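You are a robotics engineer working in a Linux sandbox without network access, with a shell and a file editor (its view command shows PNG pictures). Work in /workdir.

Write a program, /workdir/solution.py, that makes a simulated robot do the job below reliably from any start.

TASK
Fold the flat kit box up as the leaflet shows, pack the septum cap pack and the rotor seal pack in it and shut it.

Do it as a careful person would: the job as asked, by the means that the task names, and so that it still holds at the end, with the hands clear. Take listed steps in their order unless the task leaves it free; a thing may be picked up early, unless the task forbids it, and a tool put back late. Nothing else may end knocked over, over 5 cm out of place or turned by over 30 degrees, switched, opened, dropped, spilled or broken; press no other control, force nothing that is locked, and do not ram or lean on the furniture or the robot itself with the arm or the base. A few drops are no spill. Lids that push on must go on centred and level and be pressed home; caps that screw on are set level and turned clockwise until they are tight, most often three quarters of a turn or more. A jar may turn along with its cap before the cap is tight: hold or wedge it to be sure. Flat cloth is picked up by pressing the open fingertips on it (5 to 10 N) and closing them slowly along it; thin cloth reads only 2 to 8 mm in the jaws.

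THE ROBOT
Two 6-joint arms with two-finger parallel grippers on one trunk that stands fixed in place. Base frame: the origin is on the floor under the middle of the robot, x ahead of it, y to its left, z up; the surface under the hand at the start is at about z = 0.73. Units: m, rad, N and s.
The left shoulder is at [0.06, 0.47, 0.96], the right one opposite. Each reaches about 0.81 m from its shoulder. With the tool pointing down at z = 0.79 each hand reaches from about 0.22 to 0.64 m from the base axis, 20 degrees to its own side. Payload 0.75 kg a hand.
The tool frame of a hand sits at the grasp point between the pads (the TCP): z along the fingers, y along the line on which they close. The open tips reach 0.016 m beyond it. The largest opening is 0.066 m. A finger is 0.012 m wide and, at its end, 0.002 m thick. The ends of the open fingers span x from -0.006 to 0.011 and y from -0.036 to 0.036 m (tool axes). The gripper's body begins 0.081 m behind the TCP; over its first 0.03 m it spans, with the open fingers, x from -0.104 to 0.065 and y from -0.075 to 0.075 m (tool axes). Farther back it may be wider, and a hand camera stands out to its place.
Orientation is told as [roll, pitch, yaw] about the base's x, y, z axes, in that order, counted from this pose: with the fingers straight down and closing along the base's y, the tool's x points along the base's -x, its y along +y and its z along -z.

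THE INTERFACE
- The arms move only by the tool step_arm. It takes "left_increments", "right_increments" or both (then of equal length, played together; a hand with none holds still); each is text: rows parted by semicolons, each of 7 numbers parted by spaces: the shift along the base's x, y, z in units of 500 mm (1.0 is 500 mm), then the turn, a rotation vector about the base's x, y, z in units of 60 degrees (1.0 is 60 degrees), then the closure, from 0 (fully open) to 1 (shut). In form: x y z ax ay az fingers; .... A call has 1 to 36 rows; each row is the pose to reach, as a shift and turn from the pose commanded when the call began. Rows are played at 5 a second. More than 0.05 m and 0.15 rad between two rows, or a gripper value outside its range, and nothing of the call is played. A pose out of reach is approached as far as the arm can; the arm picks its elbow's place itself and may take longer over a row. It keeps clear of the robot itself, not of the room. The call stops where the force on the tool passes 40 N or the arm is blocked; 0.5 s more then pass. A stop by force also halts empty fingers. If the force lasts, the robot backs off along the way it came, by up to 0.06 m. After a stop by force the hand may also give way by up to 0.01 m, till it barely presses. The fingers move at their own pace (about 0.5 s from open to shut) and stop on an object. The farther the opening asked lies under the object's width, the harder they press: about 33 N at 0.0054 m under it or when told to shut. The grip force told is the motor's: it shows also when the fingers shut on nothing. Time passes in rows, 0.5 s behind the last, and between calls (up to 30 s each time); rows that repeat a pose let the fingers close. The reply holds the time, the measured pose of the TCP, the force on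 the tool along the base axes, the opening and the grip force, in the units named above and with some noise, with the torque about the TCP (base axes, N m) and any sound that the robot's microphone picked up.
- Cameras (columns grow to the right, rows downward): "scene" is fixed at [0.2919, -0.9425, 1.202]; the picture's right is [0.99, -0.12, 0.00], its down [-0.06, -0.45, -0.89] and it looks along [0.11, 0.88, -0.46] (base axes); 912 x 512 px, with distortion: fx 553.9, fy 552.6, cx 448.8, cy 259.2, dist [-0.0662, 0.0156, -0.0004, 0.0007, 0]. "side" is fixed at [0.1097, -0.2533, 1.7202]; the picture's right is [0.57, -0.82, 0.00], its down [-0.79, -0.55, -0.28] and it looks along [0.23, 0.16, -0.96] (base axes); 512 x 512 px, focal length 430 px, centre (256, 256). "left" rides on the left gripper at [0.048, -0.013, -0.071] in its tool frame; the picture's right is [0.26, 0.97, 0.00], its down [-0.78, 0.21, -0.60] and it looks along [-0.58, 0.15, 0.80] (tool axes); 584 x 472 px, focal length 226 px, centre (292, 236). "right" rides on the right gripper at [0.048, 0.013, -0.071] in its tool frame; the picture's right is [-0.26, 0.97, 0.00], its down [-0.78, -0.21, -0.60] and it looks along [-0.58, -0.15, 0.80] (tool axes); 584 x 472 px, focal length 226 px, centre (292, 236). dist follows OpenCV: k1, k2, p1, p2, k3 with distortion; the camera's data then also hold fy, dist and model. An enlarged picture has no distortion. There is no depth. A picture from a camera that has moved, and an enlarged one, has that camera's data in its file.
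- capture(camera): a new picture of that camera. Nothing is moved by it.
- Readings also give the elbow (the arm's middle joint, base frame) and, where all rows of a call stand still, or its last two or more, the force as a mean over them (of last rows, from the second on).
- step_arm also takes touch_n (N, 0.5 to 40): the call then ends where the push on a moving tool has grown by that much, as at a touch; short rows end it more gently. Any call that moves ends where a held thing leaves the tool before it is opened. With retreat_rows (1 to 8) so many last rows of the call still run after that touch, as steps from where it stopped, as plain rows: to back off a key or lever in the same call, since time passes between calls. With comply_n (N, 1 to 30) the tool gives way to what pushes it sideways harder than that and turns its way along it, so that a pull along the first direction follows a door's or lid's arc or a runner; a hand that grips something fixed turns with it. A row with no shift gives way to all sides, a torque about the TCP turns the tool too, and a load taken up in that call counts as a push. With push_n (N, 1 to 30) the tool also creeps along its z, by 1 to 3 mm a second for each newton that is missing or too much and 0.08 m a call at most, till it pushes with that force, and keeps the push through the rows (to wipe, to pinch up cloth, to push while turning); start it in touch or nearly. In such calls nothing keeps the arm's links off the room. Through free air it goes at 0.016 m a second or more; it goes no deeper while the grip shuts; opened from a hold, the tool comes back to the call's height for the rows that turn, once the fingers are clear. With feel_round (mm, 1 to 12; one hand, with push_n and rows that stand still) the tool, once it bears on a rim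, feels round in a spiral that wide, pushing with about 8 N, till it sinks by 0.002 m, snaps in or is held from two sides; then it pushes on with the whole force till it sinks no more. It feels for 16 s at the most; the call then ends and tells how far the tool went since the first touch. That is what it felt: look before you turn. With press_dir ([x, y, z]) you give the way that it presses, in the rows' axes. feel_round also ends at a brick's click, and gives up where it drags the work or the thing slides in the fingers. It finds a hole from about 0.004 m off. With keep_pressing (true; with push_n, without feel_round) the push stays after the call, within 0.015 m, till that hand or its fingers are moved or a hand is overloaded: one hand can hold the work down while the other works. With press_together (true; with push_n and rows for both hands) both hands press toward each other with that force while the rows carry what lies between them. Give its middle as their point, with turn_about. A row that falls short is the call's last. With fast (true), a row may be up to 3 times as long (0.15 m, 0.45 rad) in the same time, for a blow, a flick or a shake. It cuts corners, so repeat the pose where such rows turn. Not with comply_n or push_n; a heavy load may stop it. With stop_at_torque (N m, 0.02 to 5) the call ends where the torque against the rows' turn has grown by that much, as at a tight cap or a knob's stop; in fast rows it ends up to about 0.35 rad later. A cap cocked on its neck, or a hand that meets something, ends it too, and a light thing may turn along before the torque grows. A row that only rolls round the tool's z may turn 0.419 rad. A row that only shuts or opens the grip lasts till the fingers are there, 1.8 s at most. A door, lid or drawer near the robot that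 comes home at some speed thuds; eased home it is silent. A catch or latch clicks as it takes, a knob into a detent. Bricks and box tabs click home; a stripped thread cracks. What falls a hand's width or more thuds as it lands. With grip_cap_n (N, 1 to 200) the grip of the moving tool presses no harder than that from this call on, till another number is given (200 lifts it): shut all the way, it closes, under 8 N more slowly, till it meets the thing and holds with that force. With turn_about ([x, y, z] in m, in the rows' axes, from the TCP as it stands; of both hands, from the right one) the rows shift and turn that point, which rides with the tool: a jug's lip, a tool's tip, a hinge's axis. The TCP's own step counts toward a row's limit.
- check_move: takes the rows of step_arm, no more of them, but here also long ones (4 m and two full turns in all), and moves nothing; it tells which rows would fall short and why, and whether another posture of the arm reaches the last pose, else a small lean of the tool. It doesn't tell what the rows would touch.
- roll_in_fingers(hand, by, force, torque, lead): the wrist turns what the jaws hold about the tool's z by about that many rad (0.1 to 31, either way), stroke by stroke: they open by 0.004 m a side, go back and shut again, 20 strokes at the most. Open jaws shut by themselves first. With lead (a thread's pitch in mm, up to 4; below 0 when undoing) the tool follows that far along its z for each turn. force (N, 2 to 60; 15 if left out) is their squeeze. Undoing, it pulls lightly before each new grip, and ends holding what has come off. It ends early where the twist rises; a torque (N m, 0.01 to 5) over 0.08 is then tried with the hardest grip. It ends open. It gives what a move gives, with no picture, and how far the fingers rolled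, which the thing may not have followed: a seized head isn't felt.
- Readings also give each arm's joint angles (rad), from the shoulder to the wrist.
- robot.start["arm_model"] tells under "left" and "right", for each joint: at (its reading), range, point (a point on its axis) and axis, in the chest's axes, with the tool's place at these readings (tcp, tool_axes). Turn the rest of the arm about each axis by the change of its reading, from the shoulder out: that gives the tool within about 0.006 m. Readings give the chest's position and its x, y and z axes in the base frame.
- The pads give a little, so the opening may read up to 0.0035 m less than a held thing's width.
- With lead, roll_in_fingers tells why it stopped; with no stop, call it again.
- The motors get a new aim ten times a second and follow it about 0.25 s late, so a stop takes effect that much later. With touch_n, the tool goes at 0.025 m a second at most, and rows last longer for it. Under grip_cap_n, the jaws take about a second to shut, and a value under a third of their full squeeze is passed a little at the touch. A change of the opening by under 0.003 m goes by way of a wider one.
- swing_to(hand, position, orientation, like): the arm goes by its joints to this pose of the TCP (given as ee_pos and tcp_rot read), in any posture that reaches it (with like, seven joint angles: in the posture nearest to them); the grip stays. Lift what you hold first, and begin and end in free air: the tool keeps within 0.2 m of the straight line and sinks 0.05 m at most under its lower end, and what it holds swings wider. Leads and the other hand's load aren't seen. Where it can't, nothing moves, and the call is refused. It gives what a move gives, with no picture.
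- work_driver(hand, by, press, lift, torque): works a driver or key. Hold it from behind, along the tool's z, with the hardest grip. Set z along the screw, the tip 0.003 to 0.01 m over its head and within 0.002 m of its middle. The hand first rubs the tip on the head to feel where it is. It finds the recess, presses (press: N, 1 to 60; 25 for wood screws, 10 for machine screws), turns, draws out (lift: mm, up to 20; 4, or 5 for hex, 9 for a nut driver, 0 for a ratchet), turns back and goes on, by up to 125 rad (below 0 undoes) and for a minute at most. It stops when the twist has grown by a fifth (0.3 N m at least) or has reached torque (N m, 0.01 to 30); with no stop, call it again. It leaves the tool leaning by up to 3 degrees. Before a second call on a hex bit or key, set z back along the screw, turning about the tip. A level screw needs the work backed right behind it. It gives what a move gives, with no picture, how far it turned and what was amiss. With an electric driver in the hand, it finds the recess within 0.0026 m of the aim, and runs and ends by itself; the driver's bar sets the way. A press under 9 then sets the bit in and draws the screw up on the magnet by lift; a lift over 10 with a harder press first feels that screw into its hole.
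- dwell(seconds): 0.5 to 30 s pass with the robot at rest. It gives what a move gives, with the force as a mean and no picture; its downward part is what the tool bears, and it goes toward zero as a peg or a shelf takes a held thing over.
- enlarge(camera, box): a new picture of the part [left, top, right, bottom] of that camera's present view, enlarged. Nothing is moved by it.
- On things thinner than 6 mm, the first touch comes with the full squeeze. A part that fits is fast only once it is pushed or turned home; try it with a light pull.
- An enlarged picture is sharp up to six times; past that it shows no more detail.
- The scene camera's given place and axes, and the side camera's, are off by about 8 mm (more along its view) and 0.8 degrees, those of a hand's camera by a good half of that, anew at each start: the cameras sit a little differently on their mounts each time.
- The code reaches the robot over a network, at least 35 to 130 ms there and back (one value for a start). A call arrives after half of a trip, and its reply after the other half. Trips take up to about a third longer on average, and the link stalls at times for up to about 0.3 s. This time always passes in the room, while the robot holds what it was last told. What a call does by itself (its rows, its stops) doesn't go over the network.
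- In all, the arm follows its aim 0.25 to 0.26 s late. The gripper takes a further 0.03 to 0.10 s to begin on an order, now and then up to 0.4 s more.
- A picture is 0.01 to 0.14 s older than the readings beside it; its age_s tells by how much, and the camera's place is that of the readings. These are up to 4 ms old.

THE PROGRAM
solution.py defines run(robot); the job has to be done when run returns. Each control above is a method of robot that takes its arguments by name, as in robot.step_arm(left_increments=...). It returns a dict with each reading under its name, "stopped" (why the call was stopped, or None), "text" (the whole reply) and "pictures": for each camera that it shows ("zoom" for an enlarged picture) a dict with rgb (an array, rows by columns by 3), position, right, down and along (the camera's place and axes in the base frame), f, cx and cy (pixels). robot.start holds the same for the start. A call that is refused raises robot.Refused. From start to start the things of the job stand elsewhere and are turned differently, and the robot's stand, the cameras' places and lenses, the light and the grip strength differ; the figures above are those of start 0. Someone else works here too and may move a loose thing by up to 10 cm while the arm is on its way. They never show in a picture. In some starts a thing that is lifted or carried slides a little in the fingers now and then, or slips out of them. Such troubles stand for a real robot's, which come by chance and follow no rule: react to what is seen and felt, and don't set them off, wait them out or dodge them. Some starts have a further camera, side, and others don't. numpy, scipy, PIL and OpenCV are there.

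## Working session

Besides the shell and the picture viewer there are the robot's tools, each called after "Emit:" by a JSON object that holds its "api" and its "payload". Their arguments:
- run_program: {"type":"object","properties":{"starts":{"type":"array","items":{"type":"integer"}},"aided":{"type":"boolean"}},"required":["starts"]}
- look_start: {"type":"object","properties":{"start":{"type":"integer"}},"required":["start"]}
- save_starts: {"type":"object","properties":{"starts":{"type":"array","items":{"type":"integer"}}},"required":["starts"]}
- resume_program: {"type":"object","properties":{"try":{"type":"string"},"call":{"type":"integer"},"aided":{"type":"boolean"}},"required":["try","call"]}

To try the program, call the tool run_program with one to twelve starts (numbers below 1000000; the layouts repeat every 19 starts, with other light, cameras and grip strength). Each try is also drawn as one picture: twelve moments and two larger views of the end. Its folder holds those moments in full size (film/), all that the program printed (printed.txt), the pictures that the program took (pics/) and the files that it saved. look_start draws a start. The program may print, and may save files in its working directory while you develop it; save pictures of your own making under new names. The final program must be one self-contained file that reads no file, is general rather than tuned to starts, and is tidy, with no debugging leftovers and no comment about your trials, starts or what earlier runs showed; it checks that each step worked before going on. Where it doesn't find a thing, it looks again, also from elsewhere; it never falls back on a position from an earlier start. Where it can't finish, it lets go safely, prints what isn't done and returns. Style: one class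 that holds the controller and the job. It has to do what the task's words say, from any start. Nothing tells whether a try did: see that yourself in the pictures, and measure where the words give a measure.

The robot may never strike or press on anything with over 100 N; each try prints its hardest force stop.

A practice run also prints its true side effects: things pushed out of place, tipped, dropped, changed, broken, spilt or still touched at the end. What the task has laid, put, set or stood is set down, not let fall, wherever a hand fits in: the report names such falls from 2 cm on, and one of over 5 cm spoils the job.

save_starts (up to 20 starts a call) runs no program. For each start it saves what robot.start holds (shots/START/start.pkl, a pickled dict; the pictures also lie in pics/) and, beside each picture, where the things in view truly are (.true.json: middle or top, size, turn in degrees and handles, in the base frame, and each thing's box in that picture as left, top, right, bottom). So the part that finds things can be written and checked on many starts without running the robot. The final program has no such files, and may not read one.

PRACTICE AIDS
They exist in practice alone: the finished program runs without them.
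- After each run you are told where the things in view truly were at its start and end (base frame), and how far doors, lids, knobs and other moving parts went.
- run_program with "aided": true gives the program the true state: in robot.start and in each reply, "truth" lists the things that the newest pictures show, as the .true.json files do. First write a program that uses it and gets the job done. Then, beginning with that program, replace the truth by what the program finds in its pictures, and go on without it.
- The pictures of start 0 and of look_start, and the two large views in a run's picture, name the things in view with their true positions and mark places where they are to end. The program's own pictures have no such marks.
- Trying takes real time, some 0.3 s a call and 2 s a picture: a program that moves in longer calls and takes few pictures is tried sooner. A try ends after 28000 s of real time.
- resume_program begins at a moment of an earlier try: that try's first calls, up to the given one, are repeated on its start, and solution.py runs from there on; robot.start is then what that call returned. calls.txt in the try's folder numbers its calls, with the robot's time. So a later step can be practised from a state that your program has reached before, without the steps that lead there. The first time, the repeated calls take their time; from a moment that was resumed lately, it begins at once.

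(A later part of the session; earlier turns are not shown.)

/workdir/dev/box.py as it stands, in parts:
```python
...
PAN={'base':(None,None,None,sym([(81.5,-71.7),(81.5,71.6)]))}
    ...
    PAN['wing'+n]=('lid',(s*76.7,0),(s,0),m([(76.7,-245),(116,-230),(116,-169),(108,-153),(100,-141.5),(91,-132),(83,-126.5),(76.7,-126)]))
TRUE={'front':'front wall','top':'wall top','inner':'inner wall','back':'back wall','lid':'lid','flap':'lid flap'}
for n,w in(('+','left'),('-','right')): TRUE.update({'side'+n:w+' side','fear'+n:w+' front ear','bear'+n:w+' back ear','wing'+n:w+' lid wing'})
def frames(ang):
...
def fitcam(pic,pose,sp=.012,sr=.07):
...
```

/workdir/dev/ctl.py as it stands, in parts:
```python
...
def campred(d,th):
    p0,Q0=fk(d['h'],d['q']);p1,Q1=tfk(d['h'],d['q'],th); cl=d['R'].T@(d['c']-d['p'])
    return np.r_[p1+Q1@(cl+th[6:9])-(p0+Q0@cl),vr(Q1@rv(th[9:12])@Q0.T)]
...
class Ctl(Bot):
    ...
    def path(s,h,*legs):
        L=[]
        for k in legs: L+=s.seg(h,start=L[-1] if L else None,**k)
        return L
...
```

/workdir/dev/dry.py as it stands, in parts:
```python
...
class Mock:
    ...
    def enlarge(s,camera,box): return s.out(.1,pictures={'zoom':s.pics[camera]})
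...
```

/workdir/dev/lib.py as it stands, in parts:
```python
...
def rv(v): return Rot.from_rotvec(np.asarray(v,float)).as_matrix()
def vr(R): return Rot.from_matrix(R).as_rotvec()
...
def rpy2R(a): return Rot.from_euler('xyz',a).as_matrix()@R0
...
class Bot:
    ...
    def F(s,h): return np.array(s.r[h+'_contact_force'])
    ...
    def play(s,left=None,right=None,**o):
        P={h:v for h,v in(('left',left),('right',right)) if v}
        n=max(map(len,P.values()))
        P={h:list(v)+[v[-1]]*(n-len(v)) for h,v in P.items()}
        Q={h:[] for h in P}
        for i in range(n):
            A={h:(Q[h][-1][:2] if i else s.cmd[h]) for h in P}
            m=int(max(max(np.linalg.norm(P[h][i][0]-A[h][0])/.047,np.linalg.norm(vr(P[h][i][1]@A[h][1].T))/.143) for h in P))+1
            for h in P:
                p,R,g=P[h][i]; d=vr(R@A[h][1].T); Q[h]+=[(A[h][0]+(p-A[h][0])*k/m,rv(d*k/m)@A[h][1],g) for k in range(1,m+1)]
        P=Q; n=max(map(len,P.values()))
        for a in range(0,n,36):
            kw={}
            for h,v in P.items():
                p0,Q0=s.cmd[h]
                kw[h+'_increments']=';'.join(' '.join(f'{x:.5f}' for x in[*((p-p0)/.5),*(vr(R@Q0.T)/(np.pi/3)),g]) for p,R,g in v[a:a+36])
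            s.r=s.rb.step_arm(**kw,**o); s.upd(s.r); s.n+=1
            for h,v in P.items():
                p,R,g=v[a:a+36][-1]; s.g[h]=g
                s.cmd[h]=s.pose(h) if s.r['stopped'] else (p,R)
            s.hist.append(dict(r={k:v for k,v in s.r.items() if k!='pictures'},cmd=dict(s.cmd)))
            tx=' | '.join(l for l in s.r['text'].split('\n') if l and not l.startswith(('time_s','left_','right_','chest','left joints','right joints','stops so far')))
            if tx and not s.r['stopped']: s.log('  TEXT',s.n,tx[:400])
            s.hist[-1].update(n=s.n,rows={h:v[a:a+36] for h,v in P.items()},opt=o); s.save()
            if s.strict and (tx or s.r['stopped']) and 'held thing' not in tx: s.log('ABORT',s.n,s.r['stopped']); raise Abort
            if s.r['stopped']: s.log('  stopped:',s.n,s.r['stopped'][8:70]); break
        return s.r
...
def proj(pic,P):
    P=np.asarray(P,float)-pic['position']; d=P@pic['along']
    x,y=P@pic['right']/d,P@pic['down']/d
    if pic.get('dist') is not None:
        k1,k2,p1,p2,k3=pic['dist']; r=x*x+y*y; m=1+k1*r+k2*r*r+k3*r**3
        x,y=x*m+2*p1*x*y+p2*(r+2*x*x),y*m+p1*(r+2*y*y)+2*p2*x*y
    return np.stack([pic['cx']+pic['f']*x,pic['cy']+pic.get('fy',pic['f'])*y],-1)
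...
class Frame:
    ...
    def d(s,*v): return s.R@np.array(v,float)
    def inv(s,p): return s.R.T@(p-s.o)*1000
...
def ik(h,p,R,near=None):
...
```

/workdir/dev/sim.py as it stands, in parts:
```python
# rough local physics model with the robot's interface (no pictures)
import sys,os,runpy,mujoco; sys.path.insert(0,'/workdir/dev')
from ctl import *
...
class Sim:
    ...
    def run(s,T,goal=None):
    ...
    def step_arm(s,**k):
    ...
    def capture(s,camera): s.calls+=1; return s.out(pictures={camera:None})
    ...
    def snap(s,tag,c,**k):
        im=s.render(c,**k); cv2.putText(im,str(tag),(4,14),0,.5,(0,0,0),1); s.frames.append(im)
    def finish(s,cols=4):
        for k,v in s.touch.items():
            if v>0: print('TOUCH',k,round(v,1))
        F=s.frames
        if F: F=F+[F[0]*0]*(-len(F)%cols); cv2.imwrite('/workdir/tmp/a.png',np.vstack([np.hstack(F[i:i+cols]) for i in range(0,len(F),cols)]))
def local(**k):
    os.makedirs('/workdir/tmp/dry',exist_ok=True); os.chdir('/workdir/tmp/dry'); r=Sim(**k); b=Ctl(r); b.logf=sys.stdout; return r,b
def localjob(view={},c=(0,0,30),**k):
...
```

View /workdir/tmp/a.png

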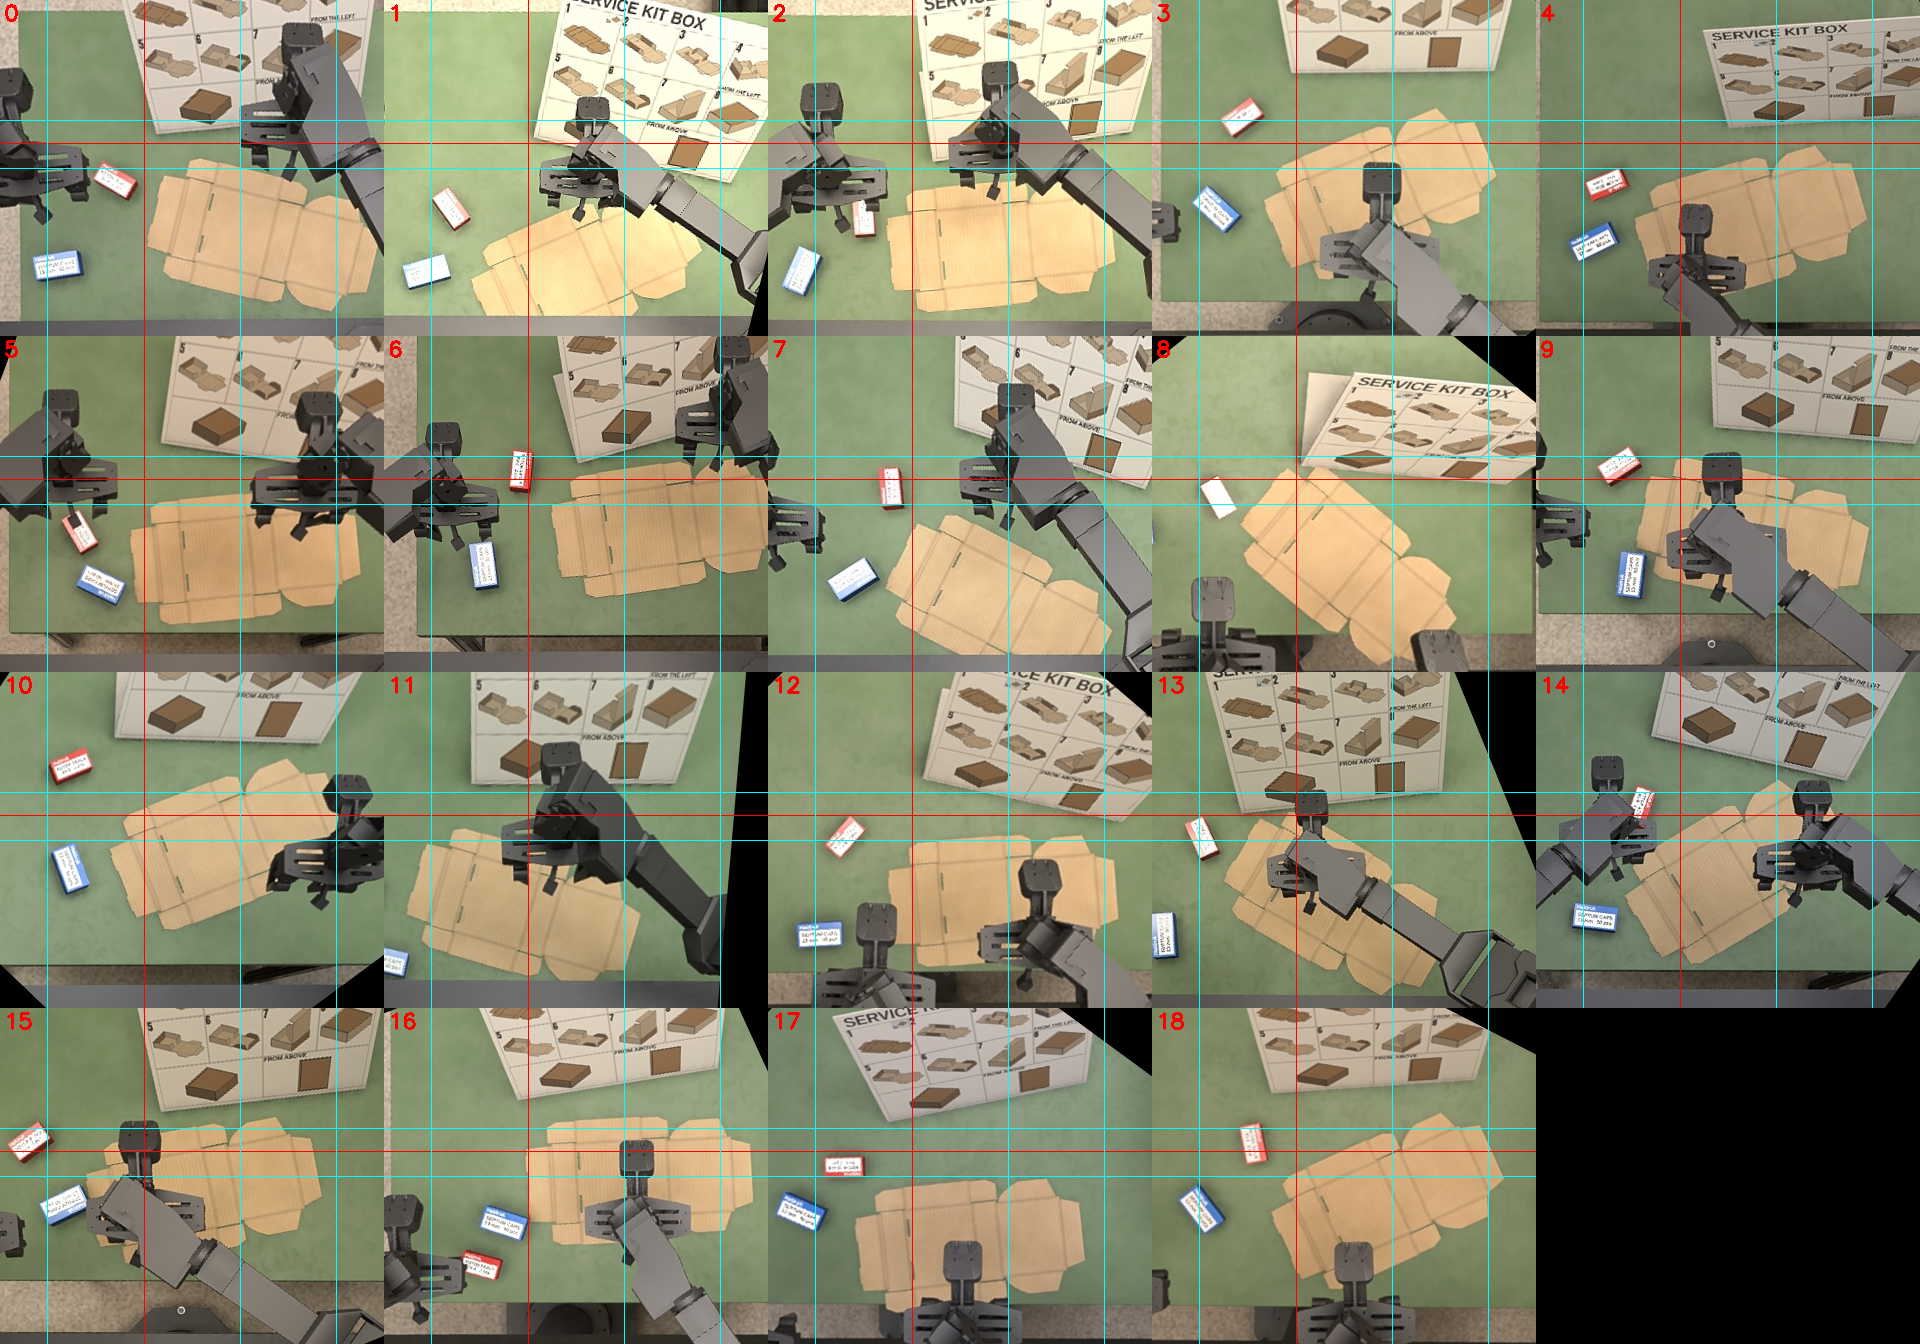

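```bash
cd /workdir; for r in 041 042 043 044 045 046; do echo == $r; grep -h "lifted\|turn" runs/${r}_*/log.txt | cut -c1-230; done
```

```text
== 041
== 042
67 lifted 29 12.1/0/2 11.7/8/-1 8.5/8/-2 5.7/9/-3 | 5.7/8/1 5.8/7/1 5.2/7/-1 4.8/5/-1 -2.3/0/-3 r e [-3 -2 -3] dR [ 0.4  0.7 -0.8] F [ 3  3 14] w 45.5 0 side+=6 [-4 -1] 
80 lifted 24 11.7/0/2 10.0/4/-0 9.8/11/-2 | 9.6/10/2 9.6/9/1 8.9/8/1 7.8/5/0 -5.2/6/-1 r e [-1 -4 -3] dR [ 0.5  0.5 -0.5] F [ 3 -2 13] w 42.6 6 side+=42 [-12  -3] 
110 lifted 6 12.3/0/-0 9.3/0/-1 6.4/0/-1 2.2/0/-2 | 2.2/0/-0 2.2/0/-3 2.2/0/-5 2.2/0/-7 -0.9/0/-6 r e [ 6 -6 56] dR [-4.4 -4.9 -4.9] F [-8 -9  2] w 46.9 0 side+=32 [0 0] 
124 lifted 6 12.2/0/0 9.3/0/-1 6.5/0/-2 2.1/0/-3 | 2.1/0/-4 2.1/0/-7 2.1/0/-9 2.1/0/-9 -0.7/0/1 r e [ -1 -17  35] dR [-10.   -9.4  -8.2] F [-8 -9  2] w 47.1 0  [0 0] 
138 lifted 7 12.5/0/1 9.3/0/-1 6.0/0/-2 2.4/0/-5 | 2.4/0/-6 2.4/0/-9 2.4/0/-10 2.4/0/-8 -0.7/0/12 r e [-12 -32  22] dR [-14.4 -14.4  -9.8] F [-7 -8  2] w 47.1 0  [0 0] 
152 lifted 15 11.6/0/1 9.1/0/-1 6.0/0/-3 2.8/0/-6 | 2.8/0/-7 2.8/0/-12 2.8/0/-12 2.8/0/-7 -1.2/0/21 r e [-21 -45  13] dR [-18.2 -19.   -9.3] F [-6 -9  3] w 46.6 0  [0 0] 
166 lifted 14 12.5/0/1 8.7/0/-1 5.4/0/-3 2.5/0/-7 | 2.5/0/-6 2.5/0/-11 2.5/0/-11 2.5/0/-3 -0.5/0/17 r e [-17 -56  19] dR [-17.9 -29.8  -4.3] F [-5 -8  2] w 47.3 0  [0 0] 
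180 lifted 13 12.1/0/4 9.0/0/1 5.8/0/-3 3.0/0/-7 | 3.0/0/-2 3.0/0/-2 3.0/0/2 2.7/0/5 -1.3/0/8 r e [ -8 -85  51] dR [-12.5 -45.5   2.3] F [-4 -9  1] w 46.5 0  [0 0] 
== 043
72 turn side+ -2,-0.2/0=0 -1,0.1/-1=0 -4,-0.3/-3=8 -19,0.4/-3=0 -13,0.1/-3=0 -8,0.7/-3=0 -9,0.3/-3=0 -6,-2.0/-3=0 -3,-0.9/-3=0 1,1.1/-3=0
86 turn side+ 0,-1.0/-0=0 0,0.3/-0=0 -1,-1.1/-1=6 -2,-2.7/-2=15 -16,-3.8/-2=0 -9,-2.6/-2=0 -11,-3.8/-2=0 -9,-6.6/-2=0 -2,1.0/-2=0 2,-2.2/-2=0
100 turn side+ -3,-1.2/-0=0 0,1.4/-0=0 -1,-0.8/-0=6 -20,-1.3/-1=0 -17,-2.6/-1=0 -8,-2.0/-1=0 -11,-3.5/-1=0 -7,-3.9/-1=0 -1,-1.0/-1=0 -1,-1.9/-1=0
114 turn side- 1,0.7/-0=0 -1,0.1/-0=-0 -1,-1.6/-1=6 -17,6.4/-1=0 -12,4.8/-1=0 -10,2.3/-1=0 -11,4.9/-1=0 -6,2.0/-1=0 -0,1.0/-1=0 -2,1.6/-1=0
128 turn side- 1,0.1/0=0 0,-0.1/0=-0 -1,-2.0/-1=5 -18,4.7/-1=0 -13,4.5/-1=0 -10,4.7/-1=0 -9,4.2/-1=0 -4,0.5/-1=0 -3,1.0/-1=0 -0,1.6/-1=0
141 turn side- 2,0.1/0=0 -0,0.0/0=-0 -1,-4.2/-1=3 -0,-3.4/-1=14 -14,3.3/-1=0 -9,2.2/-1=0 -11,1.3/-1=0 -8,1.3/-1=0 -2,0.7/-1=0 -1,-0.4/-1=0
== 044
== 045
69 lifted 23 12.8/0/1 12.5/8/-0 9.1/12/-2 | 9.1/11/2 8.7/10/2 8.4/9/1 4.0/0/0 r e [ 0 -3 -2] dR [ 0.   0.6 -1. ] F [12 10  9] w 51.8 0  [-1  0] 
83 lifted 19 11.5/0/2 11.2/7/1 9.4/9/-1 5.3/8/-2 | 5.2/8/2 5.2/7/2 4.5/6/2 3.8/4/2 3.5/3/1 r e [ 1 -5 -1] dR [ 0.1  0.1 -0.5] F [14 12  7] w 51.3 3 side+=35 [-2 -1] 
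96 turn side+ -2,-0.4/0=12 -1,0.5/0=14 -1,-0.8/0=32 0,-2.0/0=54 5,1.9/0=83 6,3.5/0=124 3,1.3/-1=130 0,-2.3/-1=68
108 lifted 17 11.6/0/4 9.2/0/2 8.7/8/-0 6.3/12/-0 | 6.2/12/2 5.8/11/1 5.4/10/0 0.9/0/-1 r e [ 1 -1 -2] dR [-0.3 -0.4  0.2] F [-7 -8 19] w 48.7 0 side+=68 fear+=-5 [0 0] 
122 lifted 24 11.3/0/4 8.7/0/2 8.6/8/-0 8.3/17/-2 | 8.1/16/2 7.9/16/2 7.4/14/1 7.2/13/1 5.6/9/1 r e [-1 -2 -1] dR [-0.6 -0.2 -0. ] F [-13 -17  30] w 53.4 9 side-=37 [1 1] 
135 turn side- 1,0.9/-0=14 -0,0.4/-0=12 -0,0.3/-0=31 2,-1.2/-0=52 2,3.3/-1=86 2,2.7/-1=130 -0,0.6/-1=135 -0,0.2/-1=71
== 046
262 lifted 18 13.9/3/0 13.0/10/-1 | 13.3/9/2 12.6/8/2 10.9/2/3 10.2/0/7 l e [-8  7 -1] dR [-0.  -3.6  3.8] F [-2  3 14] w 56.9 0  [0 0] 
276 lifted 18 13.0/0/5 9.8/0/1 8.8/6/-0 8.6/14/-1 | 7.1/9/2 4.2/2/2 4.2/2/3 4.2/2/6 4.3/2/8 l e [-15   8  -2] dR [-2.2 -4.7  3.4] F [-1  3 13] w 51.0 2  [-4  3] 
288 lifted 23 12.4/0/4 10.0/0/1 9.2/7/-1 7.9/14/-2 | 7.7/13/2 6.1/9/3 3.7/0/5 l e [-4  5 -1] dR [ 0.3 -2.2  2.4] F [-4  6 19] w 50.4 0  [0 0] 
302 lifted 28 12.4/0/5 9.6/0/2 8.1/4/-0 7.8/12/-3 | 7.5/10/2 7.7/10/3 4.2/1/1 4.6/1/4 4.7/2/8 l e [-12   8  -2] dR [-2.2 -5.   3.3] F [ 1  2 14] w 51.4 2  [-2  1] 
316 lifted 25 12.4/0/4 9.6/0/2 8.6/6/-1 8.4/14/-2 | 8.1/14/1 6.8/9/2 4.2/1/4 4.2/1/4 4.5/2/7 l e [-10   7  -2] dR [-2.5 -5.2  3.2] F [ 1  2 14] w 51.2 2  [-2  0] 
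```

```bash
cd /workdir; df -h . | tail -1; du -sh runs; ls runs/045_start4/pics | tail -8; cat runs/045_start4/pics/$(ls runs/045_start4/pics | grep zoom | grep -v true | grep json | tail -1) 2>/dev/null | head -c 700; python - <<'E'
import pickle,numpy as np
S=pickle.load(open('shots/0/start.pkl','rb'))
print({k:(v if k!='rgb' else v.shape) for k,v in S['pictures']['left'].items()})
print({k:(v if k!='rgb' else v.shape) for k,v in S['pictures']['scene'].items()})
print([k for k in S])
H=pickle.load(open('runs/045_start4/hist.pkl','rb')); 
for t in H[-1]['r']['truth'][:3]+H[-1]['r']['truth'][-3:]: print(t)
E
ls runs/*/pics/*zoom.json | tail -2; cat $(ls runs/*/pics/*zoom.json | tail -1)
```

```text
/dev/vda        252G  1.9G   80G   3% /
409M	runs
{'position': array([0.3014, 0.0358, 1.099 ]), 'right': array([-0.2514,  0.9678,  0.0169]), 'down': array([0.7833, 0.1932, 0.5909]), 'along': array([ 0.5686,  0.1618, -0.8065]), 'f': 226.5, 'cx': 292.0, 'cy': 236.0, 'age_s': 0.046, 'rgb': (472, 584, 3)}
{'position': array([ 0.2919, -0.9425,  1.202 ]), 'right': array([ 0.9924, -0.1229,  0.    ]), 'down': array([-0.0561, -0.4536, -0.8894]), 'along': array([ 0.1093,  0.8827, -0.457 ]), 'f': 553.9, 'cx': 448.8, 'cy': 259.2, 'fy': 552.6, 'dist': array([-0.0662,  0.0156, -0.0004,  0.0007,  0.    ]), 'model': 'radial', 'age_s': 0.021, 'rgb': (512, 912, 3)}
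['stopped', 'text', 'time_s', 'left_ee_pos', 'left_tcp_rot', 'left_contact_force', 'left_torque', 'left_gripper_width', 'left_grip_force', 'left_joint angles', 'left_elbow', 'right_ee_pos', 'right_tcp_rot', 'right_contact_force', 'right_torque', 'right_gripper_width', 'right_grip_force', 'right_joint angles', 'right_elbow', 'chest position', 'chest axes', 'pictures', 'arm_model']
{'name': 'flat kit box', 'centre': [0.413, -0.079, 0.732], 'size': [0.163, 0.143, 0.003], 'yaw': -179.0, 'tilt': 0, 'foot_top_z': [0.73, 0.733]}
{'name': 'septum cap pack', 'centre': [0.349, 0.176, 0.742], 'size': [0.09, 0.048, 0.024], 'yaw': -64.0, 'tilt': 0, 'foot_top_z': [0.73, 0.754]}
{'name': 'flat kit box inside', 'top': [0.413, -0.081, 0.733], 'size': [0.136, 0.106], 'yaw': -179.0}
{'name': 'flat kit box right front ear', 'centre': [0.321, 0.016, 0.754], 'handles': [[0.321, 0.039, 0.75]], 'moves': 'turns', 'axis': [0.31, 0.01, -0.95], 'pivot': [0.322, -0.013, 0.755], 'now': -1.6, 'shut_open': [90.0, 0.0]}
{'name': 'flat kit box left side', 'centre': [0.503, -0.077, 0.754], 'moves': 'turns', 'axis': [0.02, -1.0, 0.0], 'pivot': [0.494, -0.077, 0.732], 'now': 68.3, 'shut_open': [90.0, 0.0]}
{'name': 'flat kit box wall top', 'centre': [0.41, 0.044, 0.732], 'moves': 'turns', 'axis': [1.0, 0.02, 0.0], 'pivot': [0.41, 0.04, 0.732], 'now': 1.0, 'shut_open': [90.0, 0.0]}
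runs/044_start4/pics/121_zoom.json
runs/044_start4/pics/128_zoom.json
{"position": [0.3206, -0.9642, 1.1585], "right": [0.9916, -0.1297, 0.0], "down": [-0.045, -0.3444, -0.9378], "along": [0.1216, 0.9298, -0.3473], "f": 7793.8, "cx": 1888.8, "cy": -642.4, "age_s": 0.089}ls: cannot access 'runs/045_start4/pics': No such file or directory
ls: cannot access 'runs/045_start4/pics': No such file or directory
```

```bash
mkdir -p /workdir/src; cd /workdir/src; cat > head.py <<'E'
"""Folds the flat kit box, packs it and shuts it.

Lengths are in mm, angles in degrees (joints in rad), forces in N. The world frame is the
robot's base frame with z counted from the table. The box frame lies in the middle of the box's
floor, with x toward the far side wall and y toward the front wall. A "way" is a dict with any
of: p (middle of the fingertips), R (tool axes), gap (opening), force (wrench that the hand is
to exert), speed (mm/s) and rows (least duration).
"""
from functools import partial

import cv2
import numpy as np
from scipy import ndimage
from scipy.optimize import least_squares
from scipy.spatial.transform import Rotation

HANDS = ("left", "right")
TABLE = np.array([0.0, 0.0, 730.0])
UP = np.array([0.0, 0.0, 1.0])

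# The arms.
SIDE = {"left": 1, "right": -1}
SHOULDER = {hand: np.array([60.0, 470.0 * SIDE[hand], 230.0]) for hand in HANDS}
UPPER_ARM, FOREARM, ELBOW_OFFSET = np.hypot(300, 60), 300.0, np.arctan2(60, 300)
TIP = np.array([2.5, 0.0, 16.0])                    # fingertips from the TCP
WRIST_TO_TIP = TIP + [0, 0, 199.7]
TOOL_DOWN = np.diag([-1.0, 1.0, -1.0])
LOWEST = np.array([-3.0, -1.76, 0.4, -3.0, 0.25, -3.0])
HIGHEST = np.array([3.0, 1.17, 3.05, 3.0, 2.15, 3.0])
STIFFNESS = np.array([43, 265, 227, 78, 37, 10.4]) * 1000.0     # N mm / rad
DEAD_BAND = np.array([2, 11, 10, 4, 6, 4]) / 1000.0             # rad lost to friction
OPEN, GAP_STEP = 66.0, 3.25                         # smaller steps would open the jaws first
HAND_HULL = np.array([(x, side * y, -z) for side in (1, -1) for x, y, z in (
    (25, 75, 88), (-25, 75, 88), (25, 75, 125), (-25, 75, 125), (65, 28, 85), (-110, 23, 113))])
PLATFORM_X, PLATFORM_Z = 190.0, 120.0               # the robot's own stand, with a margin
# Likely size of an arm's errors: joint zeros, camera shift and turn, shoulder shift and tilt.
ARM_ERRORS = np.r_[0.03, 0.012, 0.012, [0.05] * 3, [4.0] * 3, [0.008] * 3, [5.0] * 3, [0.008] * 2]

# The blank: for each panel its parent, a point of its hinge, its outward way and its outline.
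CARD = 3.0


def mirrored(half):
    return half + [(-x, y) for x, y in half[::-1]]


PANELS = {
    "floor": (None, (0, 0), (0, 0), mirrored([(81.5, -71.7), (81.5, 71.6)])),
    "front wall": ("floor", (0, 71.6), (0, 1), mirrored([(81.5, 71.6), (83, 78), (83, 119.8)])),
    "wall top": ("front wall", (0, 119.8), (0, 1), mirrored([(78.5, 119.8), (78.5, 126.3)])),
    "inner wall": ("wall top", (0, 126.3), (0, 1), mirrored(
        [(78.5, 126.3), (76, 173), (63, 173), (60.5, 176), (29, 176), (27, 173)])),
    "back wall": ("floor", (0, -71.7), (0, -1), mirrored([(81, -119.5), (81, -71.7)])),
    "lid": ("back wall", (0, -119.5), (0, -1), mirrored([(77, -252.4), (77, -119.5)])),
    "flap": ("lid", (0, -252.4), (0, -1), mirrored([(60, -291), (71.5, -252.4)])),
}
for end, sign in (("far", 1), ("near", -1)):
    for part, parent, hinge, outward, outline in (
        ("side", "floor", (81.5, -20), (1, 0),
         [(81.5, -68.2), (129.3, -68.2), (129.3, 68.2), (81.5, 68.2)]),
        ("front ear", f"{end} side", (106, 68.2), (0, 1),
         [(84.5, 68.2), (127.5, 68.2), (127.5, 108.5), (118, 128), (84.5, 128)]),
        ("back ear", f"{end} side", (106, -68.2), (0, -1),
         [(84.5, -123), (117.5, -123), (127.5, -103), (127.5, -68.2), (84.5, -68.2)]),
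        ("wing", "lid", (76.7, -200), (1, 0),
         [(76.7, -245), (116, -230), (116, -169), (108, -153), (100, -141.5), (91, -132),
          (83, -126.5), (76.7, -126)]),
    ):
        PANELS[f"{end} {part}"] = (parent, (sign * hinge[0], hinge[1]),
                                   (sign * outward[0], outward[1]),
                                   [(sign * x, y) for x, y in outline][::sign])
# From hinge to free edge, for the panels that have to be raised off the table.
WIDTH = {"far side": 47.8, "near side": 47.8, "far wing": 39.3, "near wing": 39.3,
         "flap": 38.6, "inner wall": 46.7}

# The packs: length, width and height, and their places in the box.
PACKS = {"septum cap pack": (90, 48, 24), "rotor seal pack": (78, 42, 22)}
PACK_PLACE = {"septum cap pack": 30.0, "rotor seal pack": -32.0}


def sin(angle):
    return np.sin(np.radians(angle))


def cos(angle):
    return np.cos(np.radians(angle))


def wrapped(angle, period=360.0):
    return (angle + period / 2) % period - period / 2


def rotation(vector):
    return Rotation.from_rotvec(vector).as_matrix()


def rotation_vector(matrix):
    return Rotation.from_matrix(matrix).as_rotvec()


def about_z(rad):
    c, s = np.cos(rad), np.sin(rad)
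    return np.array([[c, -s, 0], [s, c, 0], [0, 0, 1]])


def about_y(rad):
    c, s = np.cos(rad), np.sin(rad)
    return np.array([[c, 0, s], [0, 1, 0], [-s, 0, c]])


def yawed(angle):
    return about_z(np.radians(angle))


def placed(frame, points):
    """Points of a frame (x, y, yaw) on the table, in the world."""
    return np.asarray(points, float) @ yawed(frame[2]).T + [frame[0], frame[1], 0]


def carried(way, frame, goal):
    """The way as it is once the frame has gone to the goal and taken it along."""
    turn = yawed(goal[2] - frame[2])
    return dict(way, p=turn @ (way["p"] - [*frame[:2], 0]) + [*goal[:2], 0], R=turn @ way["R"])


def between(keys, step):
    """Tuples of values from key to key, at most a step apart."""
    keys = np.array(keys, float)
    values = [keys[0]]
    for a, b in zip(keys, keys[1:]):
        values += list(np.linspace(a, b, int(np.ceil(np.abs(b - a).max() / step)) + 1)[1:])
    return values


def free_edge(width, angle):
    """Lower corner of a raised panel's free edge: distance beyond the hinge, and height."""
    return np.array([width * cos(angle) + CARD / 2 * sin(angle),
                     width * sin(angle) + CARD / 2 * (1 - cos(angle))])


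def forward(hand, q, errors=np.zeros(17)):
    """Fingertip place and tool axes at these joint readings."""
    q, turn = q + errors[:6], -SIDE[hand]
    waist = about_z(turn * q[0])
    forearm = waist @ about_y(q[1] + q[2])
    R = forearm @ about_z(turn * q[3]) @ about_y(q[4]) @ about_z(turn * q[5])
    p = (waist @ about_y(q[1] + ELBOW_OFFSET)[:, 2] * UPPER_ARM + forearm[:, 2] * FOREARM
         + R @ WRIST_TO_TIP)
    tilt = rotation([*errors[15:17], 0])
    return SHOULDER[hand] + errors[12:15] + tilt @ p, tilt @ R


def inverse(hand, p, R, errors):
    """Joint readings for this fingertip place and these tool axes; None if out of reach."""
    tilt, turn = rotation([*errors[15:17], 0]), -SIDE[hand]
    R = tilt.T @ R
    wrist = tilt.T @ (p - errors[12:15] - SHOULDER[hand]) - R @ WRIST_TO_TIP
    c = (wrist @ wrist - UPPER_ARM ** 2 - FOREARM ** 2) / (2 * UPPER_ARM * FOREARM)
    if abs(c) > 1:
        return None
    bend, waist = np.arccos(c), np.arctan2(wrist[1], wrist[0])
    upper = (np.arctan2(np.hypot(*wrist[:2]), wrist[2])
             - np.arctan2(FOREARM * np.sin(bend), UPPER_ARM + FOREARM * c))
    M = (about_z(waist) @ about_y(upper + bend)).T @ R
    return np.array([turn * waist, upper - ELBOW_OFFSET, bend + ELBOW_OFFSET,
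                     turn * np.arctan2(M[1, 2], M[0, 2]), np.arccos(np.clip(M[2, 2], -1, 1)),
                     turn * np.arctan2(M[2, 1], -M[2, 0])]) - errors[:6]


def jacobian(hand, q):
    p, R = forward(hand, q)
    moved = [forward(hand, q + step) for step in np.eye(6) * 1e-5]
    return np.array([np.r_[a - p, rotation_vector(b @ R.T)] for a, b in moved]).T / 1e-5


def sag(q):
    """How far gravity pulls the joints off their aim."""
    upper, fore = np.sin(q[1] + ELBOW_OFFSET), np.sin(q[1] + q[2])
    return np.array([0, 0.018 * upper + 0.009 * fore, 0.003 * fore, 0, 0, 0])
E
cat > arms.py <<'E'
class KitBoxJob:
    """Arm control, vision and the steps of the job. A move that can't go on raises
    RuntimeError; the step that it belongs to then looks again and tries anew."""

    def __init__(self, robot):
        self.robot, self.reading = robot, robot.start
        self.errors = {hand: np.zeros(17) for hand in HANDS}
        self.bias = {hand: np.zeros(6) for hand in HANDS}
        self.drift = {hand: np.zeros(6) for hand in HANDS}    # the way each joint last went
        self.aim, self.sent = {}, {}
        for hand in HANDS:
            self.settle(hand, self.width(hand))
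        self.holding = {}                                     # hand -> spot that it presses on
        self.box = np.zeros(3)                                # x, y, yaw
        self.fold = {name: 0.0 for name in PANELS}            # hinge angles
        self.packs = {}                                       # name -> x, y, yaw
        self.focus = 0.0                                      # box y of the present work

    # ------------------------------------------------------------------ arm control

    def joints(self, hand):
        return np.delete(np.array(self.reading[f"{hand}_joint angles"], float), 2)

    def tip(self, hand):
        return forward(hand, self.joints(hand), self.errors[hand])

    def tcp(self, hand):
        """The TCP's pose as the robot reads it."""
        R = Rotation.from_euler("xyz", self.reading[f"{hand}_tcp_rot"]).as_matrix() @ TOOL_DOWN
        return np.array(self.reading[f"{hand}_ee_pos"]) * 1000 - TABLE, R

    def width(self, hand):
        return self.reading[f"{hand}_gripper_width"] * 1000

    def grip(self, hand):
        return self.reading[f"{hand}_grip_force"]

    def miss(self, hand):
        return self.tip(hand)[0] - self.aim[hand]["p"]

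    def settle(self, hand, gap):
        """Takes the hand's measured pose as its aim, as the robot does after a stop."""
        p, R = self.tip(hand)
        self.aim[hand] = dict(p=p, R=R, gap=gap, force=np.zeros(6))
        self.sent[hand] = self.tcp(hand)

    def solve(self, hand, way):
        q = inverse(hand, way["p"], way["R"], self.errors[hand])
        if q is None:
            raise RuntimeError("out of reach")
        return q

    def reaches(self, hand, way):
        q = inverse(hand, way["p"], way["R"], self.errors[hand])
        hull = way["p"] + HAND_HULL @ way["R"].T
        return (q is not None and (q > LOWEST).all() and (q < HIGHEST).all()
                and hull[:, 2].min() > 8
                and not ((hull[:, 0] < PLATFORM_X) & (hull[:, 2] < PLATFORM_Z)).any())

    def rows(self, hand, ways):
        """Commands that take the soft joints through the ways despite sag, friction and load."""
        rows, aim = [], self.aim[hand]
        before = self.solve(hand, aim)
        for way in ways:
            goal = {key: way.get(key, aim[key]) for key in aim}
            if abs(goal["gap"] - aim["gap"]) < GAP_STEP - 0.01:
                goal["gap"] = aim["gap"]
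            goal["force"] = np.r_[goal["force"], np.zeros(6)][:6]
            shift, turn = goal["p"] - aim["p"], rotation_vector(goal["R"] @ aim["R"].T)
            load = goal["force"] - aim["force"]
            count = int(np.ceil(max(way.get("rows", 1), np.linalg.norm(turn) / 0.125,
                                    np.linalg.norm(shift) / (0.2 * way.get("speed", 160)),
                                    np.linalg.norm(load[:3]) / 6.01)))
            for part in np.arange(1, count + 1) / count:
                q = self.solve(hand, dict(p=aim["p"] + shift * part,
                                          R=rotation(turn * part) @ aim["R"]))
                self.drift[hand] = np.clip(self.drift[hand] + (q - before) / 0.002, -1, 1)
                before = q
                band = DEAD_BAND + [0, 0.012 * (np.sin(q[1] + ELBOW_OFFSET) - 0.55), 0, 0, 0, 0]
                order = q + band * self.drift[hand] + self.bias[hand] - sag(q)
                force = aim["force"] + load * part
                if force.any():
                    order += jacobian(hand, q).T @ force / STIFFNESS
                p, R = forward(hand, order)
                rows.append((p - R @ TIP, R, goal["gap"]))
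            aim = goal
        self.aim[hand] = aim
        return rows

    def play(self, paths, **options):
        """Plays the ways of one or both hands. False if something slipped from the jaws."""
        plans = {hand: self.rows(hand, ways) for hand, ways in paths.items()}
        steps, last = [], {hand: self.sent[hand] for hand in plans}
        for i in range(max(map(len, plans.values()))):
            row = {hand: plan[min(i, len(plan) - 1)] for hand, plan in plans.items()}
            change = {hand: (p - last[hand][0], rotation_vector(R @ last[hand][1].T))
                      for hand, (p, R, _) in row.items()}
            count = 1 + int(max(max(np.linalg.norm(shift) / 48, np.linalg.norm(turn) / 0.146)
                                for shift, turn in change.values()))
            for part in np.arange(1, count + 1) / count:
                steps.append({hand: (last[hand][0] + shift * part,
                                     rotation(turn * part) @ last[hand][1], row[hand][2])
                              for hand, (shift, turn) in change.items()})
            last = row
        for first in range(0, len(steps), 36):
            call, texts = steps[first:first + 36], {}
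            for hand in plans:
                p0, R0 = self.sent[hand]
                texts[f"{hand}_increments"] = ";".join(
                    " ".join(f"{value:.5f}" for value in (
                        *(p - p0) / 500, *rotation_vector(R @ R0.T) / np.radians(60),
                        np.clip(1 - gap / OPEN, 0, 1)))
                    for p, R, gap in (step[hand] for step in call))
                self.sent[hand] = call[-1][hand][:2]
            self.reading = self.robot.step_arm(**texts, **options)
            stopped = self.reading["stopped"]
            if stopped or "out of reach" in self.reading["text"]:
                for hand in plans:
                    self.settle(hand, self.width(hand))
                if "held thing" in (stopped or ""):
                    return False
                raise RuntimeError(stopped or "out of reach")
        return True

    def move(self, hand, *ways, **options):
        return self.play({hand: ways}, **options)

    def trim(self, hand):
        """Adds what the joints now fall short of their aim to all further commands."""
        self.bias[hand] = self.bias[hand] + self.solve(hand, self.aim[hand]) - self.joints(hand)

    def insist(self, hand, tolerance=2.5):
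        """Pushes on where the card holds the hand back from its aim."""
        for _ in range(2):
            if np.linalg.norm(self.miss(hand)) > tolerance:
                self.trim(hand)
                self.move(hand, dict(rows=1))

    def route(self, hand, way, height):
        """Ways that lift the hand to a free height, take it across and down to the way."""
        self.holding.pop(hand, None)
        start, goal = (dict(p=np.r_[end["p"][:2], max(end["p"][2], height)], R=end["R"])
                       for end in (self.aim[hand], way))
        ways = [dict(force=np.zeros(6))] if self.aim[hand]["force"].any() else []
        if start["p"][2] > self.aim[hand]["p"][2] + 1:
            ways.append(start)
        a, b = self.solve(hand, start), self.solve(hand, goal)
        for q in np.linspace(a, b, int(np.abs(b - a).max() / 0.1) + 3)[1:]:
            p, R = forward(hand, q, self.errors[hand])
            ways.append(dict(p=np.r_[p[:2], max(p[2], height)], R=R, gap=way["gap"]))
        return ways + [dict(p=way["p"], R=way["R"], speed=120)]

    def travel(self, hand, way, height=90):
        """Goes through free air to just above the way and takes out the joints' lag."""
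        self.move(hand, *self.route(hand, dict(way, p=way["p"] + 6 * UP), height))
        self.trim(hand)

    def pad(self, hand, x, y, z, azimuth=0, gap=0, finger=0, roll=0, lean=0, order=None,
            push=0, pull=0, frame=None, **more):
        """The way that puts a fingertip at x, y of the box, with its lowest corner at z.

        The jaws close along the azimuth; finger is 1 for the one toward it, -1 for the other
        and 0 for their middle. roll raises finger 1, lean tips the hand toward its shoulder.
        The fingertip presses down with push and along the azimuth with pull. order is the
        opening asked for where it is less than the gap that a held thing leaves.
        """
        frame = self.box if frame is None else frame
        out = yawed(frame[2] + azimuth)[:, 0]
        ahead = np.cross(UP, out)
        ahead *= np.sign(ahead @ (placed(frame, [0, 0, 0]) - SHOULDER[hand]))
        across = out * cos(roll) + UP * sin(roll)
        along = (out * sin(roll) - UP * cos(roll)) * cos(lean) + ahead * sin(lean)
        R = np.column_stack([np.cross(across, along), across, along])
        if R[:, 0] @ ahead > 0:
            R = R * [-1, -1, 1]
        arm, force = finger * gap / 2 * across, pull * out - push * UP
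        return dict(p=placed(frame, [x, y, z + 6 * abs(R[2, 0])]) - arm, R=R,
                    gap=gap if order is None else order,
                    force=np.r_[force, np.cross(arm, force)], **more)

    def leaning(self, hand, place, keys, leans):
        """place with the first of the leans at which the hand reaches all the keys."""
        for lean in leans:
            if all(self.reaches(hand, place(*key, lean=lean)) for key in keys):
                return partial(place, lean=lean)
        raise RuntimeError("out of reach")

    def hover(self, hand, y):
        """The way above the box's middle line from which the hand's camera overlooks y."""
        place = partial(self.pad, hand, gap=OPEN)
        key = (0, y + SIDE[hand] * 95, 115)
        return self.leaning(hand, place, [key], (10, 20, 30, 40, 50))(*key)

    def stand_aside(self, hand):
        self.move(hand, *self.route(hand, self.hover(hand, 130 if hand == "left" else -200), 90))

    def hold(self, hand, x, y, leans=(38, 30, 45), z=CARD, force=18, gap=OPEN):
        """Presses both fingertips on a spot of the box, unless they are there already."""
        if self.holding.get(hand) == (x, y):
            return
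        at = self.leaning(hand, partial(self.pad, hand, gap=gap), [(x, y, z), (x, y, 90)], leans)
        self.travel(hand, at(x, y, z + 3))
        self.move(hand, at(x, y, z, speed=30), at(x, y, z, push=force))
        self.holding[hand] = (x, y)
E
cat > steps.py <<'E'
    # ------------------------------------------------------------------ moving things about

    def slide_box(self, goal, left_spot, right_spot, left_leans=(25, 32, 40, 46)):
        """Draws the box to the goal with both hands pressed on it."""
        goal = np.array(goal, float)
        if np.hypot(*(goal - self.box)[:2]) < 9 and abs(goal[2] - self.box[2]) < 3.5:
            return
        for hand, spot, leans in (("left", left_spot, left_leans),
                                  ("right", right_spot, (25, 15, 32, 5, 40))):
            keys = [(frame, z) for frame in (self.box, goal) for z in (CARD, 90)]
            at = self.leaning(hand, lambda frame, z, lean: self.pad(
                hand, 0, spot, z, gap=20, lean=lean, frame=frame), keys, leans)
            self.travel(hand, at(self.box, CARD + 3))
            self.move(hand, dict(at(self.box, CARD), speed=30), dict(force=[0, 0, -9]))
        frames = between([self.box * [1, 1, 6], goal * [1, 1, 6]], 12)[1:]
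        self.play({hand: [carried(self.aim[hand], self.box, frame / [1, 1, 6])
                          for frame in frames] + [dict(rows=2)] for hand in HANDS})
        ends = {hand: self.aim[hand]["p"] for hand in HANDS}
        for _ in range(3):
            short = {hand: (ends[hand] - self.tip(hand)[0]) * [1, 1, 0] for hand in HANDS}
            if max(map(np.linalg.norm, short.values())) < 4:
                break
            self.play({hand: [dict(p=self.aim[hand]["p"] + short[hand], speed=40)]
                       for hand in HANDS})
        eased = {hand: self.aim[hand]["p"] + self.miss(hand) * [1, 1, 0] for hand in HANDS}
        self.play({hand: [dict(p=p, rows=2), dict(force=np.zeros(6)), dict(p=p + 90 * UP)]
                   for hand, p in eased.items()})
        self.box = goal
        self.look()

    def grasps(self, name):
        """Ways in which the left hand can take a pack across its width, upright ones first."""
        for lean in (0, 10, 20):
            for half_turn in (0, 180):
                R = yawed(self.packs[name][2] + half_turn) @ about_y(-np.radians(lean)) @ TOOL_DOWN
                way = dict(p=np.r_[self.packs[name][:2], 6], R=R, gap=OPEN)
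                if all(self.reaches("left", dict(way, p=way["p"] + z * UP)) for z in (0, 70)):
                    yield way

    def draw_nearer(self, name):
        """Draws a pack toward the left shoulder with the fingertips pressed on its top."""
        x, y, _ = self.packs[name]
        away = np.array([x, y]) - SHOULDER["left"][:2]
        frame = np.array([x, y, np.degrees(np.arctan2(away[1], away[0])) + 90])
        at = self.leaning("left", partial(self.pad, "left", gap=20, frame=frame),
                          [(0, 0, 20), (0, 0, 70)], (15, 25, 33, 40, 47))
        top, distance = PACKS[name][2], np.linalg.norm(away) - 545
        self.travel("left", at(0, 0, top + 3), 70)
        self.move("left", at(0, 0, top, speed=30), at(0, 0, top, push=7),
                  at(0, max(distance, 30), top, push=7, speed=60), dict(rows=2))
        eased = self.aim["left"]["p"] + self.miss("left") * [1, 1, 0]
        self.move("left", dict(p=eased, rows=2), dict(force=np.zeros(6)), dict(p=eased + 50 * UP))

    def carry(self, name, goals, floor, clearance):
        """Picks a pack up and sets it down at the first of the goals that the hand reaches."""
        frame, width = self.packs[name], PACKS[name][1]
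        lift = clearance * UP
        for goal, take in ((goal, take) for goal in goals for take in self.grasps(name)):
            put = carried(dict(take, p=take["p"] + floor * UP), frame, goal)
            if all(self.reaches("left", dict(put, p=put["p"] + up)) for up in (0, lift)):
                break
        else:
            return self.draw_nearer(name)
        self.travel("left", take, 70)
        self.move("left", dict(take, speed=40), dict(gap=0, rows=3), grip_cap_n=15)
        if abs(self.width("left") - width) > 6:
            self.move("left", dict(gap=OPEN, rows=2), dict(p=take["p"] + 60 * UP), grip_cap_n=200)
            return
        over = dict(put, p=put["p"] + (clearance - floor) * UP, gap=0)
        if self.move("left", *self.route("left", over, over["p"][2])):
            self.trim("left")
            self.move("left", dict(rows=1), dict(p=put["p"] + 8 * UP, speed=60),
                      dict(p=put["p"] - UP, speed=25), dict(rows=1))
        self.move("left", dict(gap=width + 9, rows=3),
                  dict(p=np.r_[self.aim["left"]["p"][:2], 80], speed=100), grip_cap_n=200)

    def out_of_the_way(self, name, frame, margin=0):
        length, width, _ = np.array(PACKS[name]) / 2 + margin
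        corners = placed(frame, [(x, y, 0) for x in (length, -length) for y in (width, -width)])
        return all(y > np.interp(x, (375, 385, 430, 440, 500, 510), (190, 155, 155, 128, 128, 70))
                   for x, y, _ in corners)

    def put_aside(self, name):
        other = next(frame for key, frame in self.packs.items() if key != name)
        spots = [np.array([x, y, yaw], float) for x in range(470, 600, 10)
                 for y in range(110, 190, 10) for yaw in (0, -35, 90, 180, 145, -90)]
        spots = [spot for spot in spots if self.out_of_the_way(name, spot, 4)
                 and np.hypot(*(spot - other)[:2]) > 100]
        spots.sort(key=lambda spot: np.hypot(*(spot[:2] - SHOULDER["left"][:2])))
        self.carry(name, spots, 0, 32)

    # ------------------------------------------------------------------ folding

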